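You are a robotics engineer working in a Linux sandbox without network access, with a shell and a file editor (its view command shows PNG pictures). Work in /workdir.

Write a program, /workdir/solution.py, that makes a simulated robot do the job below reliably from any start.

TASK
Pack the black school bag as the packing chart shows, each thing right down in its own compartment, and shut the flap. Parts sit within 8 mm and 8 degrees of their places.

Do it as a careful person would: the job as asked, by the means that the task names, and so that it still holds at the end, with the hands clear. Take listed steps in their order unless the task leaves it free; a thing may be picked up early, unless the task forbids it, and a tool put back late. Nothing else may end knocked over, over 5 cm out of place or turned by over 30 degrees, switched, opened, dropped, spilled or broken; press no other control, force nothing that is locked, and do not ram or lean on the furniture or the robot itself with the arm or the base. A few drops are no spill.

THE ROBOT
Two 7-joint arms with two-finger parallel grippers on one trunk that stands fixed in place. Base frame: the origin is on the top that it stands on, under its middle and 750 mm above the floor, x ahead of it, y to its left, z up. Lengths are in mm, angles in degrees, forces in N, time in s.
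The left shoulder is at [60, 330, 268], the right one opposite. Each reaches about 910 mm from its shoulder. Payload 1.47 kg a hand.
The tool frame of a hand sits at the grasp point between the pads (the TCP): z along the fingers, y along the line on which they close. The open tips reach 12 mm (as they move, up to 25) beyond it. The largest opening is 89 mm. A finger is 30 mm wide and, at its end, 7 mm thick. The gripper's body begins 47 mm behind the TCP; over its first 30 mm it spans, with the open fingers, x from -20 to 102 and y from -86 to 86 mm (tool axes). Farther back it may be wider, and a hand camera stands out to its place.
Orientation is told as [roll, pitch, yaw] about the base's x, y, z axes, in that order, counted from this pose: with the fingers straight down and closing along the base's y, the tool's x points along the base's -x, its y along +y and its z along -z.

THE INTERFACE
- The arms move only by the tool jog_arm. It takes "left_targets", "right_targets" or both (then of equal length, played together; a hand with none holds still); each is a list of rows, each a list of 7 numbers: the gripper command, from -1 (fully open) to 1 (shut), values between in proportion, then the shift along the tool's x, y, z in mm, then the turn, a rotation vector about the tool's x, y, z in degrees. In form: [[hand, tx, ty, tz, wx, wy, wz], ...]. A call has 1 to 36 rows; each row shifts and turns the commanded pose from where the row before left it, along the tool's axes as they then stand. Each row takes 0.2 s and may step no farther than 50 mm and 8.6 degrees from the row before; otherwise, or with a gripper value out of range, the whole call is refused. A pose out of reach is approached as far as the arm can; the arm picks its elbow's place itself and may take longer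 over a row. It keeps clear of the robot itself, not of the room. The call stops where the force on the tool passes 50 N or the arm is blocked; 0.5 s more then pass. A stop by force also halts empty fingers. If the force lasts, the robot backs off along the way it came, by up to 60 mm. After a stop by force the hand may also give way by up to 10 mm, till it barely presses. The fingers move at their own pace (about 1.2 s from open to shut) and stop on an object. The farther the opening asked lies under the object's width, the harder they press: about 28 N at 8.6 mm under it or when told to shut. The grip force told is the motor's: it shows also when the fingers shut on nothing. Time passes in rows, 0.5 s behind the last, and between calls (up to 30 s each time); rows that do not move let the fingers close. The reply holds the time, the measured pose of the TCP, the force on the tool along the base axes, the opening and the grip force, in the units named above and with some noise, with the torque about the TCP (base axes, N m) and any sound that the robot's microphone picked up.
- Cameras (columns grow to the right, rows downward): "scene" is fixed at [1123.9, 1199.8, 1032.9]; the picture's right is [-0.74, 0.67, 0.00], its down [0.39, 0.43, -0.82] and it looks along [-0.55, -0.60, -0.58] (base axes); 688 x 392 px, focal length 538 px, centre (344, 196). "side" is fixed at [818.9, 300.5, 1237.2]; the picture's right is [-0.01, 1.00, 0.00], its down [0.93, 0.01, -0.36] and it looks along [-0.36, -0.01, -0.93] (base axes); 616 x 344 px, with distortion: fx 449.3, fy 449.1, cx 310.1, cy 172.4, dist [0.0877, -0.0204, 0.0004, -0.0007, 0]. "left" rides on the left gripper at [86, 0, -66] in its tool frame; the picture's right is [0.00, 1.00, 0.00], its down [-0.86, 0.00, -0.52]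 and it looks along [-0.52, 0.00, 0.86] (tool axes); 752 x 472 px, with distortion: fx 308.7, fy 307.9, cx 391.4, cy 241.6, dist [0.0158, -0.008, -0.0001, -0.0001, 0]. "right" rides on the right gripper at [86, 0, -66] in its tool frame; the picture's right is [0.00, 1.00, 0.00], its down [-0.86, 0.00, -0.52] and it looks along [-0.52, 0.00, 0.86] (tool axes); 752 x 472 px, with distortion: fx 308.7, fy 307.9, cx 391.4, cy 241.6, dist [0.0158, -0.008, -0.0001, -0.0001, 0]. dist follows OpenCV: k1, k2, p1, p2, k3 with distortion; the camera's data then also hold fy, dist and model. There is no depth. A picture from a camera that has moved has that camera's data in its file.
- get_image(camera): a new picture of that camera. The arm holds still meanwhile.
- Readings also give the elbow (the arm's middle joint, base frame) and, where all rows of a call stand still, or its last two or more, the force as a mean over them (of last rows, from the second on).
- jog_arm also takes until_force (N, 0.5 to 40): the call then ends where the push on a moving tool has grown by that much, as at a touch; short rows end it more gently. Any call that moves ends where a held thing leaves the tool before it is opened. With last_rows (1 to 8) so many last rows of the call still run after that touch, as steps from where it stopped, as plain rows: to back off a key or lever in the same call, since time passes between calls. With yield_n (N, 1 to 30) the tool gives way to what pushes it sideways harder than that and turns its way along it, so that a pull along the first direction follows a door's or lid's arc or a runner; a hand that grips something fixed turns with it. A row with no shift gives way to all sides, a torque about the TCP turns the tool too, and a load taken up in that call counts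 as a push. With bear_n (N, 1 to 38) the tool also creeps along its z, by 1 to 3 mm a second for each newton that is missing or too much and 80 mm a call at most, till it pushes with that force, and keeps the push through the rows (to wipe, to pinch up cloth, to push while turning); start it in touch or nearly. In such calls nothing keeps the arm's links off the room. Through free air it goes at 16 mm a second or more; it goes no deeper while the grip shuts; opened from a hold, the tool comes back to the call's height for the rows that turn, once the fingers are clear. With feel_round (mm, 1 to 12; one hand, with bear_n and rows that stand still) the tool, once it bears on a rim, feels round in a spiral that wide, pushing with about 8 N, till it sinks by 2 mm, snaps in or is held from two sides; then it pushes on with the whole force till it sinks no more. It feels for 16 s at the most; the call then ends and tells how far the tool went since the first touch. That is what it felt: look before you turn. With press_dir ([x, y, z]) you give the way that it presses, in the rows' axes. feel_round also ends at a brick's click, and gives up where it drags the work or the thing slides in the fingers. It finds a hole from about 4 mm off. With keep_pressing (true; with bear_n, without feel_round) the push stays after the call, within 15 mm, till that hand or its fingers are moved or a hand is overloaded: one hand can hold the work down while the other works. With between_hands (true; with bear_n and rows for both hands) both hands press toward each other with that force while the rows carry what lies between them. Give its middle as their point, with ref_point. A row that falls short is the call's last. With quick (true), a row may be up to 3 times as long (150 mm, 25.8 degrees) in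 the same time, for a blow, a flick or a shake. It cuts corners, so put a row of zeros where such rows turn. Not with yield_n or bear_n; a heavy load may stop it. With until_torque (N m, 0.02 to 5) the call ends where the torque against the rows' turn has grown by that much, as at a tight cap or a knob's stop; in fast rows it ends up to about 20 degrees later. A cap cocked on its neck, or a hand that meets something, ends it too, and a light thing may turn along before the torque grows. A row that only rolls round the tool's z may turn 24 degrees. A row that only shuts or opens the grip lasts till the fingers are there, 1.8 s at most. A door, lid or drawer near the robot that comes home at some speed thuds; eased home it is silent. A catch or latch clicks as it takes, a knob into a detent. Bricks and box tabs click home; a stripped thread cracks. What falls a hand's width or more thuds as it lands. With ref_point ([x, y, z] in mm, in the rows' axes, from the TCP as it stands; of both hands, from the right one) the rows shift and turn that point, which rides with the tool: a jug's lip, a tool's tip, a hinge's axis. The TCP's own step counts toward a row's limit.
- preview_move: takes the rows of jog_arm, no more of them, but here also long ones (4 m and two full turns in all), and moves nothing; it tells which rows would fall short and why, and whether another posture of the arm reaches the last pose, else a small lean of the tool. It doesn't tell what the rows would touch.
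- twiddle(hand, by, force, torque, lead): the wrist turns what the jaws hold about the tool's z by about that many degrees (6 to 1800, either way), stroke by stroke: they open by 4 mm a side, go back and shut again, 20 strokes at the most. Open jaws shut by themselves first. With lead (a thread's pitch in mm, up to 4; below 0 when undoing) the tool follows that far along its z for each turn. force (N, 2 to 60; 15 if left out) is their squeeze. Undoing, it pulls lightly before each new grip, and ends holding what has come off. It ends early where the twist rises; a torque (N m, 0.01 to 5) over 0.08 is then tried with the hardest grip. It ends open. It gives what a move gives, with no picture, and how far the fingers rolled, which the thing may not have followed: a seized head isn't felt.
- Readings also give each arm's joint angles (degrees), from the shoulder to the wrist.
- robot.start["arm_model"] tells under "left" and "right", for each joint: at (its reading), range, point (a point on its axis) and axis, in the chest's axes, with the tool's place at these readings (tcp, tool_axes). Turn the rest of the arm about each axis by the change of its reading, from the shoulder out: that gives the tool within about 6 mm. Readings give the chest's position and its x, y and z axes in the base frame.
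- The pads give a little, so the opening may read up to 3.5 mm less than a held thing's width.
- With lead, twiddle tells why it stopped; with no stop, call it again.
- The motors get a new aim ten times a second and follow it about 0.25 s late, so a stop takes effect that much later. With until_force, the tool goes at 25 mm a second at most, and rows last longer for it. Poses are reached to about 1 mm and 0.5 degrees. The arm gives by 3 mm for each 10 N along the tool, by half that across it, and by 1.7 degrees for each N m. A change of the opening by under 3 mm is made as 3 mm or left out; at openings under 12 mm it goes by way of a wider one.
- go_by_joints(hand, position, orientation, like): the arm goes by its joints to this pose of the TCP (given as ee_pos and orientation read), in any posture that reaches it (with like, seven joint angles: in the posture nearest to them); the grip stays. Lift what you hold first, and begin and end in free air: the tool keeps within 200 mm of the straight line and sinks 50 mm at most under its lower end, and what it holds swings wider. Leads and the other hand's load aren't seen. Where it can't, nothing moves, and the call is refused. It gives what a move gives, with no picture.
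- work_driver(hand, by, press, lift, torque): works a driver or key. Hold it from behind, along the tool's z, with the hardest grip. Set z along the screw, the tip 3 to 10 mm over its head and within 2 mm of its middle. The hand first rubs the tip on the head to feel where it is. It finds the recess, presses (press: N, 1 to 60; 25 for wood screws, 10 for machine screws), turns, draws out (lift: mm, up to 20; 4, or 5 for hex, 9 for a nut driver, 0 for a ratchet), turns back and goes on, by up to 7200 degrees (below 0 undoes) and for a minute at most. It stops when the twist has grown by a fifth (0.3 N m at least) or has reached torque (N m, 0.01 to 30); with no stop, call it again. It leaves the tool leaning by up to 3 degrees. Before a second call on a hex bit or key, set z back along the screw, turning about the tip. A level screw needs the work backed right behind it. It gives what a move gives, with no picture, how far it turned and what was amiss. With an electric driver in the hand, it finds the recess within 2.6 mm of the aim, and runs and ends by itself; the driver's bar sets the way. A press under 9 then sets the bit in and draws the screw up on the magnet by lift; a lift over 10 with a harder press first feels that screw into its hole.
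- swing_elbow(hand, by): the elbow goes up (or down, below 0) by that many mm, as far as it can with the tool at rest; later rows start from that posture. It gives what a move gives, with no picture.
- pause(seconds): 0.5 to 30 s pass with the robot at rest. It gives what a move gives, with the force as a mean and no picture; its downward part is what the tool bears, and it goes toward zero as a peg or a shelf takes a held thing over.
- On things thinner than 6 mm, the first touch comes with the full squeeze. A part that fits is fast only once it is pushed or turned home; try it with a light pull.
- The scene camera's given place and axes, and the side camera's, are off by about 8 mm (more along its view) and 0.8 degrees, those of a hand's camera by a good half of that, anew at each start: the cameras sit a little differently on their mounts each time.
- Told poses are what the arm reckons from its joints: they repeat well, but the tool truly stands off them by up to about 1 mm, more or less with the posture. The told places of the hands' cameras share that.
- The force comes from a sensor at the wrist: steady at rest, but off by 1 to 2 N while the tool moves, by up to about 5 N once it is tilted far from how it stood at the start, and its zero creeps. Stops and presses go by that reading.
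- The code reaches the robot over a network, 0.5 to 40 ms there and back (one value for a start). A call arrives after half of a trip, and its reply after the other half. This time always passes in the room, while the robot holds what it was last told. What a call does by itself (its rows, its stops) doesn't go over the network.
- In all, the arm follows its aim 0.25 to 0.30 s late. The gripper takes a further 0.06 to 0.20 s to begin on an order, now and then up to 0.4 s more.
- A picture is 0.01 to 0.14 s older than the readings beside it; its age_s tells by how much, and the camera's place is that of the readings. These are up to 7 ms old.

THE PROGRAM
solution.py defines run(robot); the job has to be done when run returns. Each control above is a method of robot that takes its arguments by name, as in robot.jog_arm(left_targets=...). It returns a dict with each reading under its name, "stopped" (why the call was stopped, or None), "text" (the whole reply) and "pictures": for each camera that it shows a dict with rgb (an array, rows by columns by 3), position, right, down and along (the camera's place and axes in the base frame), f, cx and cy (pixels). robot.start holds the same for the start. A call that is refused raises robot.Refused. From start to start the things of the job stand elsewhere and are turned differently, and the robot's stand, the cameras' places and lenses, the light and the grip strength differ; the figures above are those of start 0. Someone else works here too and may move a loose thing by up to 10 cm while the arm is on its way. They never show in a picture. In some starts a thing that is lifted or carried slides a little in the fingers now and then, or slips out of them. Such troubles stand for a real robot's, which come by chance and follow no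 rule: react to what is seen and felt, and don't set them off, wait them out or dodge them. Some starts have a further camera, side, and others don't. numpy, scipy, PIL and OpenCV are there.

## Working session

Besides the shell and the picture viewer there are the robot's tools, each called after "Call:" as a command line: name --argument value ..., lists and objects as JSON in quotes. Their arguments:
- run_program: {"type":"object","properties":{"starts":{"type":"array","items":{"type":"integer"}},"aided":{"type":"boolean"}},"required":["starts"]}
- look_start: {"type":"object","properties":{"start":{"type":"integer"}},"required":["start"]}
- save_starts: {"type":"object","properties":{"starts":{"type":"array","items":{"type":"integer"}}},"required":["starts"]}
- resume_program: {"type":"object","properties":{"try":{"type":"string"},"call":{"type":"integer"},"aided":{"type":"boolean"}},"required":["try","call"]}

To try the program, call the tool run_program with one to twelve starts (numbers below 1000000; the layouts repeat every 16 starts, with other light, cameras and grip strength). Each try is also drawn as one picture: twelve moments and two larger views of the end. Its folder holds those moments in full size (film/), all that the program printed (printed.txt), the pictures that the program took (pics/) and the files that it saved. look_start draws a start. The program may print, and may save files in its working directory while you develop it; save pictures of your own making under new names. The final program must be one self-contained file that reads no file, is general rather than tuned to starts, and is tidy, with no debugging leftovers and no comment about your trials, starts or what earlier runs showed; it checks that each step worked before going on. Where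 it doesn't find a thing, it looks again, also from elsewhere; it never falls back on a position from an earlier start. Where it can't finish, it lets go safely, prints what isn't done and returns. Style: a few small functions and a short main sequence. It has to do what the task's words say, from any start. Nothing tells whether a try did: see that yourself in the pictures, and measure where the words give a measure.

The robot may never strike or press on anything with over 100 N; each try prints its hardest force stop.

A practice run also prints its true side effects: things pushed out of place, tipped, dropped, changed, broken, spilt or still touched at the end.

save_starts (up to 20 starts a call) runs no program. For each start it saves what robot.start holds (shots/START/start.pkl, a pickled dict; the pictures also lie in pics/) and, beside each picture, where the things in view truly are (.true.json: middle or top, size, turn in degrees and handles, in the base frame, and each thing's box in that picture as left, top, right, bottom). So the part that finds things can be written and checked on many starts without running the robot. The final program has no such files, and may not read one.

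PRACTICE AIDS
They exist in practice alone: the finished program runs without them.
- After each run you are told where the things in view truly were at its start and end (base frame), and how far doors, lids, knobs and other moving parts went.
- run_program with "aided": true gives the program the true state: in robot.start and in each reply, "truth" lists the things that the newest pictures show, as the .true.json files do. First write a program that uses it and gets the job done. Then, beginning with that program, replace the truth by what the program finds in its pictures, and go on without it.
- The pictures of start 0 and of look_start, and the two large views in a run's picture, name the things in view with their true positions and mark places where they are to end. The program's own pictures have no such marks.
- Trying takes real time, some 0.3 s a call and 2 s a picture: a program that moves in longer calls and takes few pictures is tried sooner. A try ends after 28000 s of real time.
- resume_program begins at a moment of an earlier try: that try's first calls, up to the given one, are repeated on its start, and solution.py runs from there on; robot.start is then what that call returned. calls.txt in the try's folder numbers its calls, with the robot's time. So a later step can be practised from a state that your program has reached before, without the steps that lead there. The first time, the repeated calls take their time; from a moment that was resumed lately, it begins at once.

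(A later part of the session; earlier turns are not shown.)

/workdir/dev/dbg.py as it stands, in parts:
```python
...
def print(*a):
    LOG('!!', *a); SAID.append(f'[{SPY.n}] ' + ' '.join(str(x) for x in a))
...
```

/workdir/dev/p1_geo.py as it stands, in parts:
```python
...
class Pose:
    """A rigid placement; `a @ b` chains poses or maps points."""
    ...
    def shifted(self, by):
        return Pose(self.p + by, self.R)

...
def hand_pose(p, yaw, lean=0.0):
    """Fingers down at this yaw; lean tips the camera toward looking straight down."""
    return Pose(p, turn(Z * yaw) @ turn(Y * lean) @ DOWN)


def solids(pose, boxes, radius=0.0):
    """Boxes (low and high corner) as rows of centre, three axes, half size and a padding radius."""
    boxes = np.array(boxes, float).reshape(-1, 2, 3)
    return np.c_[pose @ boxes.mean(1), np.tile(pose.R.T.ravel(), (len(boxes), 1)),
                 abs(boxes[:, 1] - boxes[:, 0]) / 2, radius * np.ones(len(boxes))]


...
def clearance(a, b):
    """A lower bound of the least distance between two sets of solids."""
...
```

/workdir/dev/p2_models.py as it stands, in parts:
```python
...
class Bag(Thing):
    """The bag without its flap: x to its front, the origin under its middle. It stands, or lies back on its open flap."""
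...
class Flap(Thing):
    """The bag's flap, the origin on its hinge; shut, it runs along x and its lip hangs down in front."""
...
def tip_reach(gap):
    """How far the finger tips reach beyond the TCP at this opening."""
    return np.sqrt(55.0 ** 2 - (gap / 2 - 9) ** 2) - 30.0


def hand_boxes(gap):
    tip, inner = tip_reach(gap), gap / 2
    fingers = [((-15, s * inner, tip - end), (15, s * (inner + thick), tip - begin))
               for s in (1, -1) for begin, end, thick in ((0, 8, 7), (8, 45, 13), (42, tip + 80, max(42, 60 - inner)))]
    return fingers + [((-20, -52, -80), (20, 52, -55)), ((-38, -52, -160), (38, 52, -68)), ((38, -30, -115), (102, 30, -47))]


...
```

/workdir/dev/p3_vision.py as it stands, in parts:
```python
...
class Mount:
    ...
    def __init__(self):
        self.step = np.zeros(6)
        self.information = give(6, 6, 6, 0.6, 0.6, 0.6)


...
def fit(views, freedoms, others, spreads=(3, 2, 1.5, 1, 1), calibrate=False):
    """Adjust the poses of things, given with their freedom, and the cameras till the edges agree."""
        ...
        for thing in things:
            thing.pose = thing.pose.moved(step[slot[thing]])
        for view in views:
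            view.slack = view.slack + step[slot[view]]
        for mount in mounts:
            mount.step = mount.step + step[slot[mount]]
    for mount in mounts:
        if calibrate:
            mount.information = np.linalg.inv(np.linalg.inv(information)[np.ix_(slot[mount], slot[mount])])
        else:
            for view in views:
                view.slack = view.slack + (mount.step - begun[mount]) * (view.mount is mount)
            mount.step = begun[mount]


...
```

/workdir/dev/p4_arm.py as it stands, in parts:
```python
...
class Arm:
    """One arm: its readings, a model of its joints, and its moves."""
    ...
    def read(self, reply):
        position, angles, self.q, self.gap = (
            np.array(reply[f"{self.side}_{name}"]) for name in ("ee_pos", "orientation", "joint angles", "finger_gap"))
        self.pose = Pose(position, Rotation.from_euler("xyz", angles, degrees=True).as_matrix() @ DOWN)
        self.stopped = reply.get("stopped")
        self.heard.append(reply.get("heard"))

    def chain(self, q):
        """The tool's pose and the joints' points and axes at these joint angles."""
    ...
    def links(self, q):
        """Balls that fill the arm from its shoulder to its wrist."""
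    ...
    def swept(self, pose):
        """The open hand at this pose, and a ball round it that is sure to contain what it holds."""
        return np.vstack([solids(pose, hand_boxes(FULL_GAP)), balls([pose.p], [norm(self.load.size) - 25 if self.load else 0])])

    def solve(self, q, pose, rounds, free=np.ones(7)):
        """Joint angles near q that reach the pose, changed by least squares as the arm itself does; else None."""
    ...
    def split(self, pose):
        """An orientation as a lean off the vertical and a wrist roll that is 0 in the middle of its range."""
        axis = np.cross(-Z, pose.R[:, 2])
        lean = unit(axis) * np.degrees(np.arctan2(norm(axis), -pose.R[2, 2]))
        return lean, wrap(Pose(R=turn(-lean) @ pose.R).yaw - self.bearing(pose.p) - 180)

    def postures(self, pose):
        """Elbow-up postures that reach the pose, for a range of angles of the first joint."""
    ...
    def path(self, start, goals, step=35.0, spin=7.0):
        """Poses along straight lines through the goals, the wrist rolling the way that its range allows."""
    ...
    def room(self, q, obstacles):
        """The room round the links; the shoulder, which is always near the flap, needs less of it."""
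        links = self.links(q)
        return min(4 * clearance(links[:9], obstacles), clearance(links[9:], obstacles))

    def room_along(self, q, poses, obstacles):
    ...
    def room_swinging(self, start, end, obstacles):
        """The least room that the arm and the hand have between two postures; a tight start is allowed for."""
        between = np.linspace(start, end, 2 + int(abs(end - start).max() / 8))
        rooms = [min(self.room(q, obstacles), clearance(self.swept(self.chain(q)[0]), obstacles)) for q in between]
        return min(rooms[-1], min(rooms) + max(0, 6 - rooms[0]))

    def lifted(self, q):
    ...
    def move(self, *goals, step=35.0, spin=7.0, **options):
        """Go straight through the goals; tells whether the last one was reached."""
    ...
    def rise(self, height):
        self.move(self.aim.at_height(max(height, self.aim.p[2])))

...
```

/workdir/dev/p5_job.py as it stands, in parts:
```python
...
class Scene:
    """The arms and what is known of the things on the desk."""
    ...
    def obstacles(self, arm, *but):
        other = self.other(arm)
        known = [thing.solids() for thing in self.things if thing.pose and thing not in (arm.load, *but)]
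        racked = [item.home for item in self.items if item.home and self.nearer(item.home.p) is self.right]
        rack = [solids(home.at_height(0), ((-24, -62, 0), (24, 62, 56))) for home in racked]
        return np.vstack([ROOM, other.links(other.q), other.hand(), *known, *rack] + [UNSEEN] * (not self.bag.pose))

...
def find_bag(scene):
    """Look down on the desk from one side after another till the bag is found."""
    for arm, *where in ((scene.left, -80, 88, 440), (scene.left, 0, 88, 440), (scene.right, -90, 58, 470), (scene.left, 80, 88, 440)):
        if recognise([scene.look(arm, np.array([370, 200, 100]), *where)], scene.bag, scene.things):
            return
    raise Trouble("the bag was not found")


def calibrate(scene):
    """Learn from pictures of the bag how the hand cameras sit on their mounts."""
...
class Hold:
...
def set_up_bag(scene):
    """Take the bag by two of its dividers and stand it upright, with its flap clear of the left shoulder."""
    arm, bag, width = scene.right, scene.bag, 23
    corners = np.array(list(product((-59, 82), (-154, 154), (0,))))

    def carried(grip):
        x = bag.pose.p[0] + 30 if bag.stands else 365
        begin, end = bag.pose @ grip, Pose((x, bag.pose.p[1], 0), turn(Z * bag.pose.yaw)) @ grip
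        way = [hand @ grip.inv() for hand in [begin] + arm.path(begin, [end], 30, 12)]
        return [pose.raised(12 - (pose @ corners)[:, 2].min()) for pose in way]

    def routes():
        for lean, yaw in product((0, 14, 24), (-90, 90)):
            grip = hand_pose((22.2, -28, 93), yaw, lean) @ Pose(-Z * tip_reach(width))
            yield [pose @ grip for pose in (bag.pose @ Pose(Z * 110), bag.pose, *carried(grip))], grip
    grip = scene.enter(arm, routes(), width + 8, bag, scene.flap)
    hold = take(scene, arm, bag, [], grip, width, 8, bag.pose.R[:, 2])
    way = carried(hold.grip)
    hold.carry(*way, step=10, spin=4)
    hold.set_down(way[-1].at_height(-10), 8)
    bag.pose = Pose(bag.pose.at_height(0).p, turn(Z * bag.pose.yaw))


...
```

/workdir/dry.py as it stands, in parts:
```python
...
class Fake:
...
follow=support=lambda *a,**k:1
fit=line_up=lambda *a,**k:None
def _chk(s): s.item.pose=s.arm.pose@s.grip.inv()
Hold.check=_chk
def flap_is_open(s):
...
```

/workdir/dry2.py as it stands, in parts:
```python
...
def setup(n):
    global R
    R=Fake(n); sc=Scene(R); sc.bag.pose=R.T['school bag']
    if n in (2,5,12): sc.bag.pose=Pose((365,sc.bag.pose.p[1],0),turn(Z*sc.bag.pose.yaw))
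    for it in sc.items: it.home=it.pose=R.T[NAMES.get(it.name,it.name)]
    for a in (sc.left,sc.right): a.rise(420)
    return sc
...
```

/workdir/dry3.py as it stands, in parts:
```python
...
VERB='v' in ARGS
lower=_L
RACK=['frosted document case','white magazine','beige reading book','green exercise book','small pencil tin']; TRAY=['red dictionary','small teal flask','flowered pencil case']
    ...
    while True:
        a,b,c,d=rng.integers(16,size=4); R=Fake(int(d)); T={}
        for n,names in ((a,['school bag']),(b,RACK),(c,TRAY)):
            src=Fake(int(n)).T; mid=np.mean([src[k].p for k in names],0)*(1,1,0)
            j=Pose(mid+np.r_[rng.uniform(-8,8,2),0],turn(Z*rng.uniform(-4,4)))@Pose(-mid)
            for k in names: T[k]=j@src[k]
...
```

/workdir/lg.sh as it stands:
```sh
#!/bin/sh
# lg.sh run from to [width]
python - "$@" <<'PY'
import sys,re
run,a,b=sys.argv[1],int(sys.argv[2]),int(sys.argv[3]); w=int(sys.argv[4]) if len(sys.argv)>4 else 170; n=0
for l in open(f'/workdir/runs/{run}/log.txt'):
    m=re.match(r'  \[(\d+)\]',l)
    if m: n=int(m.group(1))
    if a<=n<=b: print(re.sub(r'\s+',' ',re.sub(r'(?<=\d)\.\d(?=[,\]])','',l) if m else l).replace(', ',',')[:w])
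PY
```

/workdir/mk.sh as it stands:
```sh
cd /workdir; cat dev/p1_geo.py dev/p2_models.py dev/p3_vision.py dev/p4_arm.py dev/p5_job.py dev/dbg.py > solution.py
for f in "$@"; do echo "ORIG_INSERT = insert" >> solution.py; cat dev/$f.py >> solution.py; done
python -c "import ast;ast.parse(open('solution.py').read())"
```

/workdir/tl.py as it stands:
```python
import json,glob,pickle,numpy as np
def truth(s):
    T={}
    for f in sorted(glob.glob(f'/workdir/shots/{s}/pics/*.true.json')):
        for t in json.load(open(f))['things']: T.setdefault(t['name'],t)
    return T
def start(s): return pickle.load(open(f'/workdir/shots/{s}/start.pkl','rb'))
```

```bash
cd /workdir && python - <<'EOF'
import tl
for n in range(16):
    t=tl.truth(n)['school bag']; print(n,t['centre'],t['yaw'],t['tilt'],end=' | ')
EOF
sed -i 's/a,b,c,d=rng.integers(16,size=4);/a,b,c,d=rng.integers(16,size=4); a=2 if "tip" in ARGS else a; k0=3 if "tip" in ARGS else 1;/; s/rng.uniform(-8,8,2),0\],turn(Z\*rng.uniform(-4,4)))/rng.uniform(-8,8,2)*(k0 if len(names)==1 else 1),0],turn(Z*rng.uniform(-4,4)*(k0 if len(names)==1 else 1)))/' dry3.py
cat >> dry3.py <<'EOF'
EOF
sed -i 's/^lower=_L/lower=_L\nif "tip" in ARGS:\n    def run(R):\n        sc=Scene(R)\n        try: prepare(sc); print("Done",end=" ")\n        except Trouble as e: print(e,[f.function for f in inspect.trace()[1:]][:4],end=" ")/' dry3.py
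export OMP_NUM_THREADS=1; timeout 560 python dry3.py 0 15 tip > /tmp/a.txt 2>&1 & timeout 560 python dry3.py 15 30 tip > /tmp/b.txt 2>&1; wait; echo; cat /tmp/a.txt /tmp/b.txt | cut -c1-150 | sed 's/   calls.*//'
```

```text
0 [340.0, 228.0, 87.0] 89.0 0 | 1 [329.0, 214.0, 87.0] 88.0 0 | 2 [463.0, 211.0, 97.0] 85.0 64 | 3 [349.0, 210.0, 87.0] 85.0 0 | 4 [306.0, 202.0, 87.0] 78.0 0 | 5 [338.0, 192.0, 87.0] 102.0 0 | 6 [329.0, 211.0, 87.0] 89.0 0 | 7 [336.0, 214.0, 87.0] 89.0 0 | 8 [341.0, 187.0, 87.0] 91.0 0 | 9 [332.0, 223.0, 87.0] 84.0 0 | 10 [345.0, 197.0, 87.0] 83.0 0 | 11 [323.0, 205.0, 87.0] 85.0 0 | 12 [351.0, 198.0, 87.0] 103.0 0 | 13 [357.0, 215.0, 87.0] 90.0 0 | 14 [359.0, 199.0, 87.0] 103.0 0 | 15 [353.0, 216.0, 87.0] 82.0 0 | 
0 (2, 10, 8) [519. 181.] 3 Done 
1 (2, 8, 13) [555. 195.] -6 Done 
2 (2, 4, 1) [556. 185.] -3 Done 
3 (2, 8, 6) [545. 216.] 6 Done 
4 (2, 15, 14) [564. 184.] -2 Done 
5 (2, 12, 0) [542. 194.] -16 the right arm finds no free way ['prepare', 'set_up_bag', 'enter', 'enter'] 
6 (2, 8, 8) [535. 198.] 7 Done 
7 (2, 10, 10) [554. 191.] -10 the right arm finds no free way ['prepare', 'set_up_bag', 'enter', 'enter'] 
8 (2, 5, 3) [532. 218.] 4 Done 
9 (2, 13, 15) [546. 218.] 0 Done 
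10 (2, 15, 4) [557. 187.] -5 Done 
11 (2, 2, 12) [546. 182.] -13 the right arm finds no free way ['prepare', 'set_up_bag', 'enter', 'enter'] 
12 (2, 4, 15) [526. 189.] -9 Done 
13 (2, 13, 13) [556. 193.] -15 the right arm finds no free way ['prepare', 'set_up_bag', 'enter', 'enter'] 
14 (2, 13, 10) [551. 221.] -2 Done 
15 (2, 11, 11) [533. 182.] -3 Done 
16 (2, 9, 13) [521. 197.] -2 Done 
17 (2, 13, 1) [544. 198.] -12 the right arm finds no free way ['prepare', 'set_up_bag', 'enter', 'enter'] 
18 (2, 11, 11) [560. 226.] -16 the right arm finds no free way ['prepare', 'set_up_bag', 'enter', 'enter'] 
19 (2, 6, 5) [530. 183.] -10 Done 
20 (2, 4, 4) [523. 205.] -7 the right arm finds no free way ['prepare', 'set_up_bag', 'enter', 'enter'] 
21 (2, 12, 6) [551. 184.] -2 Done 
22 (2, 5, 10) [521. 212.] -6 the right arm finds no free way ['prepare', 'set_up_bag', 'enter', 'enter'] 
23 (2, 11, 6) [523. 186.] -1 Done 
24 (2, 5, 12) [544. 204.] -3 Done 
25 (2, 2, 13) [527. 198.] -17 the right arm finds no free way ['prepare', 'set_up_bag', 'enter', 'enter'] 
26 (2, 7, 8) [520. 214.] 3 Done 
27 (2, 11, 3) [523. 196.] 5 Done 
28 (2, 13, 3) [554. 182.] -16 the right arm finds no free way ['prepare', 'set_up_bag', 'enter', 'enter'] 
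29 (2, 0, 9) [542. 193.] -14 the right arm finds no free way ['prepare', 'set_up_bag', 'enter', 'enter'] 
```

```bash
cd /workdir && cat > /tmp/patch.py <<'EOF'
_EN=Scene.enter
def enter(s,arm,routes,gap,*but):
    if inspect.stack(0)[1].function!='set_up_bag': return _EN(s,arm,routes,gap,*but)
    routes=list(routes); ob=s.obstacles(arm,*but); print()
    for g,_ in routes:
        ps=arm.path(g[0],g,50,12); cl=[(round(clearance(solids(p,hand_boxes(min(gap,89))),ob))) for p in ps]; res=[]
        for q in arm.postures(ps[0]):
            w=(99,)
            for k,p in enumerate(ps):
                q=arm.solve(q,p,6)
                if q is None: w=('X',k); break
                L=arm.links(q); c=np.array([clearance(l[None],ob) for l in L]); i=c.argmin()
                if c[i]<w[0]: w=(round(c[i]),k,int(i),int(np.argmin([clearance(L[i][None],o[None]) for o in ob])))
            res.append(w)
        print('  hand',min(cl),int(np.argmin(cl)),len(ps),ps[0].p,str(res).replace(' ','')[:170])
    return _EN(s,arm,routes,gap,*but)
Scene.enter=enter
EOF
sed 's|^RACK=|exec(open("/tmp/patch.py").read())\n&|' dry3.py > /tmp/dry3p.py; export OMP_NUM_THREADS=1; for k in 5 22 23; do timeout 200 python /tmp/dry3p.py $k $((k+1)) tip | cut -c1-220; done
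```

```text
5 (2, 12, 0) [542. 194.] -16 
  hand 60 0 11 [346. 220. 179.] [(-50,0,19,8),(-48,0,19,8),(-51,0,19,8),(-53,0,21,5),(-49,0,19,8)]
  hand 60 0 11 [346. 220. 179.] []
  hand 60 0 11 [345. 214. 178.] [(-12,0,20,8),(-9,0,20,8),(-13,0,20,8),(-37,0,15,2),(-8,3,13,2),(-11,0,20,8),(-12,0,20,8)]
  hand 60 0 11 [348. 225. 178.] []
  hand 60 0 11 [345. 209. 178.] [(18,0,20,8),(20,0,20,8),(18,0,20,8),(-15,3,13,2),(2,3,13,2),(19,0,20,8),(-75,0,16,2),(21,0,20,8)]
  hand 60 0 11 [351. 229. 178.] []
the right arm finds no free way ['prepare', 'set_up_bag', 'enter', 'enter']    calls 14 cpu 7 worst 44
22 (2, 5, 10) [521. 212.] -6 
  hand 44 0 11 [324. 204. 179.] [(-31,0,20,8),(-26,0,20,8),(-33,0,20,8),(-52,0,15,2),(-21,0,20,8),(-29,0,20,8),(-32,0,20,8)]
  hand 44 0 11 [324. 204. 179.] []
  hand 38 0 11 [324. 198. 178.] [(18,0,20,8),(20,0,20,8),(18,0,20,8),(-4,3,13,2),(10,3,13,2),(19,0,20,8),(-58,0,16,2),(19,0,20,8)]
  hand 40 0 11 [325. 210. 178.] []
  hand 54 0 11 [325. 194. 178.] [(51,0,20,8),(49,0,20,8),(52,0,23,5),(2,3,13,2),(23,3,13,2),(50,0,20,8),(-30,3,14,2),(51,3,21,46)]
  hand 46 0 11 [327. 214. 178.] []
the right arm finds no free way ['prepare', 'set_up_bag', 'enter', 'enter']    calls 14 cpu 3 worst 18
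23 (2, 11, 6) [523. 186.] -1 
  hand 51 0 11 [327. 162. 179.] [(18,0,20,8),(21,0,20,8),(17,0,20,8),(2,3,13,2),(13,3,13,2),(19,0,20,8),(-51,0,16,2),(16,0,20,8)]
  hand 51 0 11 [327. 162. 179.] []
  hand 60 0 11 [328. 156. 178.] [(60,0,0,0),(60,0,0,0),(57,3,21,46),(15,3,13,2),(36,3,13,2),(60,0,0,0),(-9,3,14,2),(53,3,21,46)]
  hand 60 0 11 [328. 168. 178.] []
  hand 60 0 11 [329. 152. 178.] [(54,3,21,46),(60,0,0,0),(46,3,21,46),(31,7,13,2),(29,7,13,2),(58,3,21,46),(19,3,13,2),(39,3,21,46)]
  hand 56 0 11 [330. 172. 178.] [(-87,0,15,2)]
Done    calls 39 cpu 3 worst 33
```

```bash
cd /workdir && cat > /tmp/patch.py <<'EOF'
_RS=Arm.room_swinging
def rs(s,a,b,ob):
    r=_RS(s,a,b,ob)
    if inspect.stack(0)[3].function=='set_up_bag' or inspect.stack(0)[4].function=='set_up_bag':
        B=np.linspace(a,b,2+int(abs(b-a).max()/8)); w=(99,)
        for k,q in enumerate(B):
            L=np.vstack([s.links(q),s.swept(s.chain(q)[0])]); c=np.array([clearance(l[None],ob) for l in L]); i=c.argmin()
            if c[i]<w[0]: w=(round(c[i]),k,len(B),int(i),int(np.argmin([clearance(L[i][None],o[None]) for o in ob])))
        print('   ',a.round(),b.round(),w)
    return r
Arm.room_swinging=rs
EOF
sed 's|^RACK=|exec(open("/tmp/patch.py").read())\n&|' dry3.py > /tmp/dry3p.py; export OMP_NUM_THREADS=1; for k in 22; do timeout 200 python /tmp/dry3p.py $k $((k+1)) tip | cut -c1-160 | awk 'NR<6 || (NR>28 && NR<42)'; done
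```

```text
22 (2, 5, 10) [521. 212.] -6     [30. 15.  1. 90. 42. 82. 76.] [ 85.  21.  -5. 116. -84.  58.  47.] (1, 10, 17, 33, 40)
    [30. 15.  1. 90. 42. 82. 76.] [ 28.  21.   1.  58.  43. 102.  92.] (60, 0, 6, 0, 0)
    [ 28.  21.   1.  58.  43. 102.  92.] [ 85.   3.  -3.  95. -66.  71.   7.] (-12, 14, 15, 32, 15)
    [ 85.   3.  -3.  95. -66.  71.   7.] [ 85.  21.  -5. 116. -84.  58.  47.] (-12, 0, 7, 32, 15)
    [30. 15.  1. 90. 42. 82. 76.] [110.  24. -34. 116. -76.  49.  46.] (-4, 5, 16, 28, 38)
    [30. 15.  1. 90. 42. 82. 76.] [108.  19. -34. 123. -94.  42.  58.] (-20, 8, 19, 28, 38)
    [30. 15.  1. 90. 42. 82. 76.] [ 28.  21.   1.  58.  43. 102.  92.] (60, 0, 6, 0, 0)
    [ 28.  21.   1.  58.  43. 102.  92.] [114.  -5. -34. 105. -72.  59.  10.] (0, 15, 16, 32, 15)
    [114.  -5. -34. 105. -72.  59.  10.] [108.  19. -34. 123. -94.  42.  58.] (-1, 1, 8, 32, 15)
    [30. 15.  1. 90. 42. 82. 76.] [  58.   17.   21.  124. -102.   56.   56.] (-11, 7, 19, 28, 40)
    [30. 15.  1. 90. 42. 82. 76.] [ 28.  21.   1.  58.  43. 102.  92.] (60, 0, 6, 0, 0)
    [ 28.  21.   1.  58.  43. 102.  92.] [ 54.  -5.  23. 105. -67.  55.   8.] (0, 14, 15, 32, 15)
    [ 54.  -5.  23. 105. -67.  55.   8.] [  58.   17.   21.  124. -102.   56.   56.] (0, 0, 7, 32, 15)
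    [30. 15.  1. 90. 42. 82. 76.] [133.  31. -64. 123. -84.  27.  57.] (-23, 6, 17, 28, 38)
    [30. 15.  1. 90. 42. 82. 76.] [ 28.  21.   1.  58.  43. 102.  92.] (60, 0, 6, 0, 0)
    [ 28.  21.   1.  58.  43. 102.  92.] [150. -11. -64. 105. -78.  66.  11.] (0, 16, 17, 32, 15)
    [150. -11. -64. 105. -78.  66.  11.] [133.  31. -64. 123. -84.  27.  57.] (-13, 1, 7, 32, 15)
    [30. 15.  1. 90. 42. 82. 76.] [121.  23. -49. 123. -90.  36.  58.] (-26, 8, 18, 28, 38)
```

```bash
cd /workdir && python - <<'EOF'
def rep(a,b):
    global s
    assert s.count(a)==1,a
    s=s.replace(a,b)
s=open('dev/p5_job.py').read()
rep('''        for lean, yaw in product((0, 14, 24), (-90, 90)):
            grip = hand_pose((22.2, -28, 93), yaw, lean) @ Pose(-Z * tip_reach(width))
            yield [pose @ grip for pose in (bag.pose @ Pose(Z * 110), bag.pose, *carried(grip))], grip
    grip = scene.enter(arm, routes(), width + 8, bag, scene.flap)
''','''        for lean, detour, yaw in product((0, 14, 24, 32), (0, 100), (-90, 90)):
            grip = hand_pose((22.2, -28, 93), yaw, lean) @ Pose(-Z * tip_reach(width))
            yield [pose @ grip for pose in (before.shifted(detour * (Z - Y)), before, bag.pose, *carried(grip))], grip
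    grip = scene.enter(arm, routes(), width + 8, bag, scene.flap)
    arm.move(before @ grip)
''')
rep('''    arm, bag, width = scene.right, scene.bag, 23
    corners = np.array(list(product((-59, 82), (-154, 154), (0,))))
''','''    arm, bag, width = scene.right, scene.bag, 23
    before, corners = bag.pose @ Pose(Z * 110), np.array(list(product((-59, 82), (-154, 154), (0,))))
''')
open('dev/p5_job.py','w').write(s)
EOF
export OMP_NUM_THREADS=1; timeout 560 python dry3.py 0 20 tip > /tmp/a.txt 2>&1 & timeout 560 python dry3.py 20 40 tip > /tmp/b.txt 2>&1; wait; echo; cat /tmp/a.txt /tmp/b.txt | grep -v Done | cut -c1-150; cat /tmp/a.txt /tmp/b.txt | grep Done | awk '{printf "%s/%s ", $(NF-2), $NF}'
```

```text
4/40 6/28 6/37 2/32 2/32 8/18 6/30 3/28 3/34 6/28 3/36 3/28 3/19 10/21 7/24 8/37 3/35 3/24 4/24 3/21 3/18 7/30 3/18 3/35 3/29 4/27 3/33 6/33 4/25 3/24 2/35 2/34 9/36 9/36 8/20 5/25 2/30 2/29 2/33 2/35 
```

```bash
cd /workdir && cat > /tmp/chk.py <<'EOF'
for f in ('p1_geo','p2_models'): exec(open(f'/workdir/dev/{f}.py').read())
b=Bag(); b.pose=Pose(); fl=Flap(b)
for lean,yaw in product((0,14,24,32),(-90,90)):
    g=hand_pose((22.2,-28,93),yaw,lean)@Pose(-Z*tip_reach(23)); H=solids(g,hand_boxes(31))
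    print(lean,yaw,(g@(0,0,-100)).round(),[round(clearance(H,s[None])) for s in b.solids()], round(clearance(H,fl.solids())))
EOF
python /tmp/chk.py
```

```text
0 -90 [ 22. -28. 218.] [17, 19, 60, 60, 13, 4, 4, 4, 51, 56, 60, 7, 11, 20, 53, 32] 20
0 90 [ 22. -28. 218.] [17, 19, 60, 21, 13, 4, 4, 4, 60, 60, 60, 7, 11, 20, 53, 32] 20
14 -90 [ 22. -58. 214.] [17, 14, 60, 60, 8, 4, 4, 4, 60, 60, 60, 8, 12, 22, 50, 31] 20
14 90 [ 22.   2. 214.] [17, 14, 60, 44, 8, 4, 4, 4, 60, 60, 60, 4, 8, 20, 50, 31] 20
24 -90 [ 22. -79. 207.] [17, 10, 60, 42, 3, 4, 4, 4, 60, 60, 60, 8, 12, 25, 47, 31] 20
24 90 [ 22.  23. 207.] [17, 10, 60, 60, 3, 4, 4, 4, 60, 60, 60, 1, 4, 20, 47, 31] 20
32 -90 [ 22. -94. 199.] [17, 5, 60, 24, -2, 3, 4, 4, 60, 60, 60, 9, 13, 26, 45, 31] 20
32 90 [ 22.  38. 199.] [17, 5, 60, 60, -2, 3, 4, 4, 47, 53, 58, -2, 1, 17, 45, 31] 20
```

```bash
cd /workdir && sed -i 's/product((0, 14, 24, 32), (0, 100), (-90, 90))/product((0, 14, 24), (0, 100), (-90, 90))/' dev/p5_job.py; export OMP_NUM_THREADS=1; timeout 560 python dry3.py 0 20 tip > /tmp/a.txt 2>&1 & timeout 560 python dry3.py 20 40 tip > /tmp/b.txt 2>&1; wait; echo; cat /tmp/a.txt /tmp/b.txt | grep -v Done | cut -c1-150; cat /tmp/a.txt /tmp/b.txt | grep Done | awk '{printf "%s/%s ", $(NF-2), $NF}'; timeout 400 python dry3.py 48 68 > /tmp/a.txt 2>&1 & timeout 400 python dry3.py 68 88 > /tmp/b.txt 2>&1; wait; cat /tmp/a.txt /tmp/b.txt | tr '\n' ' ' | sed 's/worst \([-0-9]*\)/w\1\n/g; s/  */ /g' > /tmp/c.txt; grep -c Done /tmp/c.txt; grep -v '[0-9] Done' /tmp/c.txt | cut -c1-260
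```

```text
5/40 6/28 6/37 2/32 2/32 8/18 6/30 3/28 3/34 6/28 2/36 3/28 3/19 10/21 7/24 9/37 3/35 3/24 3/3 3/21 3/18 8/30 3/18 3/35 3/29 4/5 3/33 6/33 4/25 4/24 3/35 3/34 9/36 10/36 9/20 3/11 2/30 2/29 2/33 2/35 23
 
```

```bash
cd /workdir && sh mk.sh && cat > endchk.py <<'EOF'
"""reads the 'truly' lines of a try from stdin-like text files and measures each thing against its place"""
EOF
ls runs/024_start64; head -c 600 runs/024_start64/printed.txt
```

```text
calls.txt
film
film.png
log.txt
pics
printed.txt
recs.pkl
solution.py
[156] DROP pencil 2 4 | [159] pack: the pencil tin is not in the fingers | [270] DROP white  2 4 | [273] pack: the white magazine is not in the fingers | [348] Done. cpu 118
```

Call:
run_program --starts '[82,85,92,94,84,89]' --aided true

```text
start 82: the program ran to its end; ended at 677 s after 350 calls; force stops 0; side effects: none; picture: runs/026_start82/film.png
truly, at the start (base frame, mm): school bag middle [463.0, 211.0, 97.0], turned 85.0 degrees; frosted document case middle [296.0, -112.0, 89.0], turned 74.0 degrees; white magazine middle [343.0, -125.0, 86.0], turned 74.0 degrees; beige reading book middle [389.0, -138.0, 83.0], turned 74.0 degrees; green exercise book middle [435.0, -151.0, 80.0], turned 74.0 degrees; red dictionary middle [408.0, 500.0, 54.0], turned 87.0 degrees; small pencil tin middle [481.0, -164.0, 88.0], turned 74.0 degrees; small teal flask middle [347.0, 577.0, 82.0], turned 87.0 degrees; flowered pencil case middle [488.0, 505.0, 20.0], turned 177.0 degrees; school bag flap middle [265.0, 228.0, 41.0], turned to 149.9 degrees (shut 0.0, open 150.0); book rack middle [389.0, -138.0, 28.0], turned 74.0 degrees; school things tray middle [423.0, 514.0, 6.0], turned 87.0 degrees
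truly, at the end (base frame, mm): school bag middle [365.0, 204.0, 87.0], turned 85.0 degrees; frosted document case middle [317.0, 175.0, 87.0], turned 85.0 degrees; white magazine middle [340.0, 173.0, 84.0], turned 85.0 degrees; beige reading book middle [363.0, 171.0, 81.0], turned 85.0 degrees; green exercise book middle [384.0, 168.0, 78.0], turned 85.0 degrees; red dictionary middle [412.0, 120.0, 90.0], turned 85.0 degrees; small pencil tin middle [425.0, 241.0, 86.0], turned 85.0 degrees; small teal flask middle [350.0, 326.0, 84.0], turned 132.0 degrees; flowered pencil case middle [406.0, 322.0, 85.0], turned 85.0 degrees; school bag flap middle [405.0, 200.0, 162.0], turned to -0.0 degrees (shut 0.0, open 150.0); book rack middle [389.0, -138.0, 28.0], turned 74.0 degrees; school things tray middle [423.0, 514.0, 6.0], turned 87.0 degrees
truly, parts that move: school bag flap turns from 0 (shut) to 150 (open) degrees: 149.9 at the start, -0 to 150 on the way, -0 at the end
[158] pack: the flowered pencil case is not in the fingers | [350] Done. cpu 179

start 85: the program ran to its end; ended at 681 s after 351 calls; force stops 0; side effects: none; picture: runs/026_start85/film.png
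truly, at the start (base frame, mm): school bag middle [338.0, 192.0, 87.0], turned 102.0 degrees; frosted document case middle [283.0, -139.0, 89.0], turned 89.0 degrees; white magazine middle [331.0, -139.0, 86.0], turned 89.0 degrees; beige reading book middle [379.0, -139.0, 83.0], turned 89.0 degrees; green exercise book middle [427.0, -140.0, 80.0], turned 89.0 degrees; red dictionary middle [359.0, 487.0, 54.0], turned 89.0 degrees; small pencil tin middle [475.0, -140.0, 88.0], turned 89.0 degrees; small teal flask middle [295.0, 562.0, 82.0], turned 89.0 degrees; flowered pencil case middle [439.0, 495.0, 20.0], turned 179.0 degrees; school bag flap middle [203.0, 164.0, 240.0], turned to 150.0 degrees (shut 0.0, open 150.0); book rack middle [379.0, -139.0, 28.0], turned 89.0 degrees; school things tray middle [374.0, 502.0, 6.0], turned 89.0 degrees
truly, at the end (base frame, mm): school bag middle [368.0, 196.0, 87.0], turned 101.0 degrees; frosted document case middle [329.0, 156.0, 87.0], turned 101.0 degrees; white magazine middle [353.0, 159.0, 84.0], turned 101.0 degrees; beige reading book middle [375.0, 165.0, 81.0], turned 101.0 degrees; green exercise book middle [396.0, 168.0, 78.0], turned 101.0 degrees; red dictionary middle [437.0, 130.0, 90.0], turned 101.0 degrees; small pencil tin middle [415.0, 249.0, 86.0], turned 101.0 degrees; small teal flask middle [323.0, 309.0, 84.0], turned 110.0 degrees; flowered pencil case middle [375.0, 318.0, 85.0], turned 100.0 degrees; school bag flap middle [408.0, 204.0, 162.0], turned to -0.0 degrees (shut 0.0, open 150.0); book rack middle [379.0, -139.0, 28.0], turned 89.0 degrees; school things tray middle [374.0, 502.0, 6.0], turned 89.0 degrees
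truly, parts that move: school bag flap turns from 0 (shut) to 150 (open) degrees: 150 at the start, -0 to 150 on the way, -0 at the end
[9] ['the left upper arm leant on something, up to 4 N'] | [11] ['the left upper arm leant on something, up to 7 N'] | [20] ['the left upper arm leant on something, up to 8 N'] | [305] pack: the document case is not in the fingers | [351] Done. cpu 194

start 92: the program ran to its end; ended at 629 s after 334 calls; force stops 0; side effects: none; picture: runs/026_start92/film.png
truly, at the start (base frame, mm): school bag middle [351.0, 198.0, 87.0], turned 103.0 degrees; frosted document case middle [278.0, -123.0, 89.0], turned 80.0 degrees; white magazine middle [325.0, -131.0, 86.0], turned 80.0 degrees; beige reading book middle [372.0, -139.0, 83.0], turned 80.0 degrees; green exercise book middle [419.0, -148.0, 80.0], turned 80.0 degrees; red dictionary middle [360.0, 506.0, 54.0], turned 94.0 degrees; small pencil tin middle [467.0, -156.0, 88.0], turned 80.0 degrees; small teal flask middle [290.0, 574.0, 82.0], turned 94.0 degrees; flowered pencil case middle [439.0, 520.0, 20.0], turned -176.0 degrees; school bag flap middle [217.0, 165.0, 240.0], turned to 150.0 degrees (shut 0.0, open 150.0); book rack middle [372.0, -139.0, 28.0], turned 80.0 degrees; school things tray middle [374.0, 522.0, 6.0], turned 94.0 degrees
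truly, at the end (base frame, mm): school bag middle [381.0, 198.0, 87.0], turned 104.0 degrees; frosted document case middle [347.0, 156.0, 87.0], turned 104.0 degrees; white magazine middle [370.0, 161.0, 84.0], turned 104.0 degrees; beige reading book middle [390.0, 166.0, 81.0], turned 104.0 degrees; green exercise book middle [411.0, 173.0, 78.0], turned 105.0 degrees; red dictionary middle [455.0, 135.0, 90.0], turned 104.0 degrees; small pencil tin middle [425.0, 249.0, 86.0], turned 105.0 degrees; small teal flask middle [325.0, 308.0, 84.0], turned -164.0 degrees; flowered pencil case middle [382.0, 323.0, 85.0], turned 105.0 degrees; school bag flap middle [420.0, 207.0, 162.0], turned to -0.0 degrees (shut 0.0, open 150.0); book rack middle [372.0, -139.0, 28.0], turned 80.0 degrees; school things tray middle [374.0, 522.0, 6.0], turned 94.0 degrees
truly, parts that move: school bag flap turns from 0 (shut) to 150 (open) degrees: 150 at the start, -0 to 150 on the way, -0 at the end
[308] blocked document case | [334] Done. cpu 162

start 94: the program ran to its end; ended at 544 s after 294 calls; force stops 0; side effects: none; picture: runs/026_start94/film.png
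truly, at the start (base frame, mm): school bag middle [359.0, 199.0, 87.0], turned 103.0 degrees; frosted document case middle [278.0, -139.0, 89.0], turned 90.0 degrees; white magazine middle [326.0, -139.0, 86.0], turned 90.0 degrees; beige reading book middle [374.0, -139.0, 83.0], turned 90.0 degrees; green exercise book middle [422.0, -140.0, 80.0], turned 90.0 degrees; red dictionary middle [347.0, 509.0, 54.0], turned 86.0 degrees; small pencil tin middle [470.0, -140.0, 88.0], turned 90.0 degrees; small teal flask middle [287.0, 586.0, 82.0], turned 86.0 degrees; flowered pencil case middle [427.0, 512.0, 20.0], turned 176.0 degrees; school bag flap middle [225.0, 167.0, 240.0], turned to 150.0 degrees (shut 0.0, open 150.0); book rack middle [374.0, -139.0, 28.0], turned 90.0 degrees
truly, at the end (base frame, mm): school bag middle [359.0, 200.0, 87.0], turned 103.0 degrees; frosted document case middle [323.0, 158.0, 87.0], turned 103.0 degrees; white magazine middle [346.0, 163.0, 84.0], turned 103.0 degrees; beige reading book middle [366.0, 168.0, 81.0], turned 103.0 degrees; green exercise book middle [389.0, 174.0, 78.0], turned 104.0 degrees; red dictionary middle [433.0, 137.0, 90.0], turned 103.0 degrees; small pencil tin middle [404.0, 252.0, 86.0], turned 103.0 degrees; small teal flask middle [308.0, 310.0, 84.0], turned 151.0 degrees; flowered pencil case middle [360.0, 324.0, 85.0], turned 103.0 degrees; school bag flap middle [399.0, 209.0, 162.0], turned to -0.0 degrees (shut 0.0, open 150.0); book rack middle [374.0, -139.0, 28.0], turned 90.0 degrees; school things tray middle [363.0, 523.0, 6.0], turned 86.0 degrees
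truly, parts that move: school bag flap turns from 0 (shut) to 150 (open) degrees: 150 at the start, -0 to 150 on the way, -0 at the end
[294] Done. cpu 135

start 84: the program ran to its end; ended at 606 s after 321 calls; force stops 0; side effects: none; picture: runs/026_start84/film.png
truly, at the start (base frame, mm): school bag middle [306.0, 202.0, 87.0], turned 78.0 degrees; frosted document case middle [274.0, -124.0, 89.0], turned 85.0 degrees; white magazine middle [322.0, -128.0, 86.0], turned 85.0 degrees; beige reading book middle [370.0, -132.0, 83.0], turned 85.0 degrees; green exercise book middle [418.0, -136.0, 80.0], turned 85.0 degrees; red dictionary middle [360.0, 500.0, 54.0], turned 90.0 degrees; small pencil tin middle [465.0, -139.0, 88.0], turned 85.0 degrees; small teal flask middle [295.0, 573.0, 82.0], turned 90.0 degrees; flowered pencil case middle [440.0, 509.0, 20.0], turned 180.0 degrees; school bag flap middle [171.0, 231.0, 240.0], turned to 150.0 degrees (shut 0.0, open 150.0); book rack middle [370.0, -132.0, 28.0], turned 85.0 degrees; school things tray middle [375.0, 515.0, 6.0], turned 90.0 degrees
truly, at the end (base frame, mm): school bag middle [306.0, 202.0, 87.0], turned 78.0 degrees; frosted document case middle [257.0, 180.0, 87.0], turned 78.0 degrees; white magazine middle [277.0, 174.0, 84.0], turned 78.0 degrees; beige reading book middle [300.0, 171.0, 81.0], turned 78.0 degrees; green exercise book middle [322.0, 165.0, 78.0], turned 78.0 degrees; red dictionary middle [345.0, 115.0, 90.0], turned 78.0 degrees; small pencil tin middle [370.0, 232.0, 86.0], turned 78.0 degrees; small teal flask middle [306.0, 324.0, 84.0], turned 124.0 degrees; flowered pencil case middle [360.0, 311.0, 85.0], turned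 78.0 degrees; school bag flap middle [346.0, 193.0, 162.0], turned to -0.0 degrees (shut 0.0, open 150.0); book rack middle [370.0, -132.0, 28.0], turned 85.0 degrees; school things tray middle [375.0, 515.0, 6.0], turned 90.0 degrees
truly, parts that move: school bag flap turns from 0 (shut) to 150 (open) degrees: 150 at the start, -0 to 150 on the way, -0 at the end
[187] pack: the green exercise book is not in the fingers | [320] Done. cpu 163

start 89: the program ran to its end; ended at 560 s after 293 calls; force stops 0; side effects: none; picture: runs/026_start89/film.png
truly, at the start (base frame, mm): school bag middle [332.0, 223.0, 87.0], turned 84.0 degrees; frosted document case middle [284.0, -132.0, 89.0], turned 99.0 degrees; white magazine middle [332.0, -125.0, 86.0], turned 99.0 degrees; beige reading book middle [379.0, -118.0, 83.0], turned 99.0 degrees; green exercise book middle [427.0, -111.0, 80.0], turned 99.0 degrees; red dictionary middle [350.0, 507.0, 54.0], turned 88.0 degrees; small pencil tin middle [474.0, -103.0, 88.0], turned 99.0 degrees; small teal flask middle [287.0, 582.0, 82.0], turned 88.0 degrees; flowered pencil case middle [430.0, 513.0, 20.0], turned 178.0 degrees; school bag flap middle [194.0, 237.0, 240.0], turned to 150.0 degrees (shut 0.0, open 150.0); school things tray middle [365.0, 521.0, 6.0], turned 88.0 degrees; book rack middle [379.0, -118.0, 28.0], turned 99.0 degrees
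truly, at the end (base frame, mm): school bag middle [332.0, 223.0, 87.0], turned 84.0 degrees; frosted document case middle [285.0, 195.0, 87.0], turned 85.0 degrees; beige reading book middle [330.0, 190.0, 81.0], turned 84.0 degrees; green exercise book middle [351.0, 188.0, 78.0], turned 85.0 degrees; red dictionary middle [381.0, 140.0, 90.0], turned 84.0 degrees; small pencil tin middle [393.0, 260.0, 86.0], turned 85.0 degrees; small teal flask middle [319.0, 346.0, 84.0], turned 167.0 degrees; flowered pencil case middle [373.0, 341.0, 85.0], turned 84.0 degrees; school bag flap middle [372.0, 219.0, 162.0], turned to -0.0 degrees (shut 0.0, open 150.0); book rack middle [379.0, -118.0, 28.0], turned 99.0 degrees; school things tray middle [365.0, 521.0, 6.0], turned 88.0 degrees
truly, parts that move: school bag flap turns from 0 (shut) to 150 (open) degrees: 150 at the start, -0 to 150 on the way, -0 at the end
[293] Done. cpu 154
```

```bash
cd /workdir && grep 'T white' runs/026_start89/log.txt | tail -1; ./lg.sh 026_start85 0 34 175 | grep -v '^follow'; python - <<'EOF'
import tl
s=tl.start(5); print(s['left_joint angles'],s['left_ee_pos'])
EOF
grep -c leant runs/0[12]*/log.txt | grep -v ':0'
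```

```text
     T white magazine -> [307.0, 193.0, 84.0] 84.0 0 
 [1] 0.8 jog_ L [359,292,420] [0,-0,0] F[-0,-0,-0] gap 88.9/0 q[11,-31,-2,114,-1,97,-171] 
 [2] 1.8 jog_ R [433,-330,420] [0,-0,0] F[-0,0,0] gap 88.9/0 q[97,-52,-50,99,-41,114,-139] 
 [3] 9.4 go_b L [362,245,450] [0,17,100] F[0,-0,0] gap 88.9/0 q[3,-32,-1,112,17,96,-75] 
recognise school bag True [342.5 200. -0. ] [ 0. -0. 12.2] ['4:0.79'] err [ 4.5 8. -0. ] yaw 102.0 tilt 0 
 [5] 20.8 go_b L [356,263,324] [0,12,87] F[0,0,0] gap 88.9/0 q[6,-35,-2,133,11,82,-90] 
 [7] 31.9 go_b L [368,236,326] [0,0,-167] F[0,0,0] gap 88.9/0 q[-8,-33,19,129,10,83,19] 
 [9] 41.1 go_b L [337,189,321] [-0,16,-112] F[0,0,0] gap 88.9/0 q[-10,-40,36,131,5,83,86] ['the left upper arm leant on something,up to 4 N'] 
 T school bag -> [338.0,196.0,87.0] 100.0 0 
 T school bag flap -> [202.0,173.0,240.0] None None 150.0 
 [11] 49.2 go_b L [481,332,444] [0,-29,-134] F[0,0,-0] gap 88.9/0 q[-12,16,0,62,20,126,42] ['the left upper arm leant on something,up to 7 N'] 
 [12] 55.4 go_b R [371,162,326] [0,0,102] F[-0,0,-0] gap 88.9/0 q[58,22,-1,72,0,86,135] 
 [14] 58.5 go_b R [352,177,326] [0,7,172] F[-0,0,0] gap 88.9/0 q[62,20,2,76,-8,82,72] 
 [16] 62.8 go_b R [379,124,320] [-0,17,-78] F[0,0,-0] gap 88.9/0 q[44,6,6,99,15,65,-57] 
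 [18] 67.3 go_b R [468,59,378] [0,-42,129] F[0,0,0] gap 88.9/0 q[29,21,-3,74,42,96,77] 
calibrated 0.97 [337.3 194.9 0. ] [ 0. -0. 11.2] err [-0.7 -1.1 0. ] yaw 100.0 tilt 0 [ 8. -1.2 -5.6 0.4 -0.4 0.4] [-1.1 5.5 10.1 -0.2 0.5 -1.1] 
 [19] 69.0 jog_ L [481,332,444] [0,-29,-134] F[0,0,-0] gap 88.9/0 q[-12,16,0,62,20,126,42] 
 [20] 76.7 go_b L [405,535,343] [0,-2,-145] F[-0,0,-0] gap 88.9/0 q[-8,-14,-20,111,-4,84,8] ['the left upper arm leant on something,up to 8 N'] 
 [22] 85.0 go_b L [370,490,343] [-0,12,-105] F[0,-0,0] gap 88.9/0 q[-10,-32,-8,129,-15,77,60] 
recognise teal flask True [294. 563.7 82.3] [0. 0.2 2.1] ['21:0.64','23:0.82'] err [-1. 1.7 0.3] yaw 89.0 tilt 0 
recognise red dictionary True [356.5 489.1 51.9] [ 0.1 0.4 -1.4] ['21:0.86','23:0.88'] err [-2.5 2.1 -2.1] yaw 89.0 tilt 0 
recognise flowered pencil case True [437.1 497.6 21.1] [-68.4 69.8 68.4] ['21:0.76','23:0.51'] err [-1.9 2.6 1.1] yaw 179.0 tilt 90 
recognise pencil tin False None 
recognise green exercise book False None 
recognise beige reading book True [ 374.6 -137.2 79.9] [ 0. 0.1 -1. ] ['21:0.79','23:0.00'] err [-4.4 1.8 -3.1] yaw 89.0 tilt 0 
recognise white magazine False None 
recognise document case False None 
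 [24] 104.7 go_b L [440,354,378] [0,-41,-120] F[0,0,0] gap 88.9/0 q[-6,6,-17,90,28,118,42] 
 [25] 105.5 jog_ R [468,59,378] [0,-42,129] F[0,0,-0] gap 88.9/0 q[29,21,-3,74,42,96,77] 
 [26] 107.2 go_b R [412,-125,342] [0,-2,179] F[-0,0,0] gap 88.9/0 q[32,-12,-2,111,1,83,30] 
 [28] 110.0 go_b R [377,-101,344] [-0,11,90] F[0,0,0] gap 88.9/0 q[42,-11,-1,108,-9,90,132] 
recognise pencil tin True [ 472.7 -137.4 85.6] [0.1 1. 1.1] ['27:0.82','29:0.47'] err [-2.3 2.6 -2.4] yaw 89.0 tilt 0 
recognise green exercise book True [ 426.1 -138.1 77.4] [0.1 0.2 1.1] ['27:0.83','29:0.91'] err [-0.9 1.9 -2.6] yaw 89.0 tilt 0 
recognise white magazine True [ 329.9 -139.8 83.4] [0.2 0.1 1.1] ['27:0.76','29:0.91'] err [-1.1 -0.8 -2.6] yaw 89.0 tilt 0 
recognise document case True [ 281.5 -140.8 86. ] [0.2 0.1 1. ] ['27:0.81','29:0.69'] err [-1.5 -1.8 -3. ] yaw 89.0 tilt 0 
 [30] 130.5 go_b R [364,172,227] [-0,0,-78] F[0,0,0] gap 88.9/0 q[56,23,3,87,-1,70,-42] 
 [31] 131.2 jog_ R [364,171,227] [-0,0,-78] F[0,0,0] gap 88.9/0 q[56,23,3,87,-1,70,-42] 
 [32] 132.8 jog_ R [364,171,227] [-0,0,-78] F[0,0,0] gap 31.1/0 q[56,23,3,87,-1,70,-42] 
 [34] 134.6 jog_ R [364,172,162] [-0,0,-78] F[0,0,-0] gap 31.1/0 q[58,26,0,93,0,61,-42] 
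[6.0, -17.0, 0.0, 117.2, 0.0, 79.9, -174.0] [448.8, 289.0, 332.9]
runs/012_start0/log.txt:3
runs/012_start1/log.txt:4
runs/013_start5/log.txt:2
runs/014_start8/log.txt:3
runs/015_start5/log.txt:13
runs/019_start5/log.txt:1
runs/021_start62/log.txt:1
runs/026_start85/log.txt:3
```

```bash
cd /workdir && python - <<'EOF'
def rep(a,b):
    global s
    assert s.count(a)==1,a
    s=s.replace(a,b)
s=open('dev/p4_arm.py').read()
rep('''        """The room round the links; the shoulder, which is always near the flap, needs less of it."""
        links = self.links(q)
        return min(4 * clearance(links[:9], obstacles), clearance(links[9:], obstacles))
''','''        """The room round the links; the shoulder, which is always near the flap, needs less once the camera is sure."""
        links = self.links(q)
        return min((4 if self.mount.known else 1.2) * clearance(links[:9], obstacles), clearance(links[9:], obstacles))
''')
rep('''        return min(rooms[-1], min(rooms) + max(0, 6 - rooms[0]))
''','''        return rooms[-1] if min(rooms) == rooms[0] else min(rooms[-1], min(rooms) + max(0, 6 - rooms[0]))
''')
open('dev/p4_arm.py','w').write(s)
s=open('dev/p3_vision.py').read()
rep('''        self.step = np.zeros(6)
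        self.information''','''        self.step, self.known = np.zeros(6), False
        self.information''')
rep('''np.ix_(slot[mount], slot[mount])])
''','''np.ix_(slot[mount], slot[mount])])
            mount.known = True
''')
open('dev/p3_vision.py','w').write(s)
s=open('dry.py').read()
rep("fit=line_up=lambda *a,**k:None","line_up=lambda *a,**k:None\ndef fit(*a,calibrate=False,**k):\n    if calibrate: SC.left.mount.known=SC.right.mount.known=True")
open('dry.py','w').write(s)
s=open('dry2.py').read()
rep("sc=Scene(R);","sc=Scene(R); sc.left.mount.known=sc.right.mount.known=True;")
open('dry2.py','w').write(s)
EOF
sh dall.sh | sed 's/te [0-9]* re.*do [0-9]*//' | cut -c1-70; cat > /tmp/chk.py <<'EOF'
import sys; sys.argv=['x']
exec(open('/workdir/dry.py').read().split("if __name__")[0])
VERB=False
_sw=Arm.swing
def sw(a,pose,q,split=True):
    r=_sw(a,pose,q,split)
    if a.side=='left' and R.n<14:
        b=Bag(); b.pose=R.T['school bag']; print(int(q[0]),round(clearance(a.links(q),Flap(b).solids())),end=' | ')
    return r
Arm.swing=sw
for n in (5,12,4,9):
  for err in ((0,0,0),(5,8,0),(-6,5,0)):
    R=Fake(n); sc=Scene(R); true=R.T['school bag']; t0=time.time()
    def recognise(V,t,o,near=None): t.pose=true.shifted(err); return True
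    try:
        for arm in (sc.left,sc.right): arm.rise(420)
        find_bag(sc); calibrate(sc)
    except Trouble as e: print(e)
    print(n,err,round(time.time()-t0))
EOF
OMP_NUM_THREADS=1 python /tmp/chk.py
```

```text
 0  Done. calls 196 cpu 10 worst 7 [feel, take, relocate] [] 
 1  Done. calls 199 cpu 21 worst 4 [__init__, take, relocate] [] 
 2  Done. calls 221 cpu 10 worst 10 [let_go, set_down, relocate] [] 
 3  Done. calls 196 cpu 11 worst 7 [enter, enter, face] [] 
 4  Done. calls 197 cpu 26 worst 9 [carry, insert, pack] [] 
 5  Done. calls 220 cpu 28 worst 7 [enter, enter, face] [(left, ([ 6.,
 6  Done. calls 198 cpu 17 worst 6 [feel, take, relocate] [] 
 7  Done. calls 196 cpu 14 worst 7 [carry, set_down, relocate] [] 
 8  Done. calls 196 cpu 12 worst 5 [carry, set_down, relocate] [] 
 9  Done. calls 195 cpu 13 worst 8 [feel, take, relocate] [(right, ([ 
 10  Done. calls 194 cpu 12 worst 5 [let_go, set_down, relocate] [] 
 11  Done. calls 197 cpu 20 worst 7 [__init__, take, relocate] [] 
 12  Done. calls 220 cpu 22 worst 7 [enter, enter, face] [(right, ([ 5
 13  Done. calls 196 cpu 14 worst 9 [enter, enter, face] [] 
 14  Done. calls 194 cpu 22 worst 5 [let_go, set_down, relocate] [] 
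 15  Done. calls 196 cpu 14 worst 8 [let_go, set_down, relocate] [] 
78 6 | 108 19 | 113 21 | 109 19 | 87 9 | 5 (0, 0, 0) 14
78 6 | 104 17 | 113 21 | 95 13 | 86 9 | 5 (5, 8, 0) 17
78 6 | 109 19 | 116 23 | 118 24 | 86 9 | 5 (-6, 5, 0) 12
78 17 | 90 22 | 114 33 | 95 24 | 86 20 | 12 (0, 0, 0) 17
78 17 | 102 28 | 75 16 | 81 18 | 85 20 | 12 (5, 8, 0) 16
78 17 | 104 28 | 112 32 | 94 24 | 85 20 | 12 (-6, 5, 0) 23
78 19 | 91 18 | 86 22 | 73 17 | 71 16 | 88 23 | 89 23 | 4 (0, 0, 0) 24
78 19 | 71 17 | 69 16 | 87 22 | 88 23 | 4 (5, 8, 0) 15
78 19 | 106 30 | 72 17 | 88 23 | 88 23 | 4 (-6, 5, 0) 22
103 46 | 0 25 | 14 24 | 19 24 | 3 25 | 9 (0, 0, 0) 3
103 46 | -1 26 | 13 24 | 18 24 | 3 25 | 9 (5, 8, 0) 4
103 46 | 67 31 | 63 30 | 73 33 | 66 31 | 9 (-6, 5, 0) 14
```

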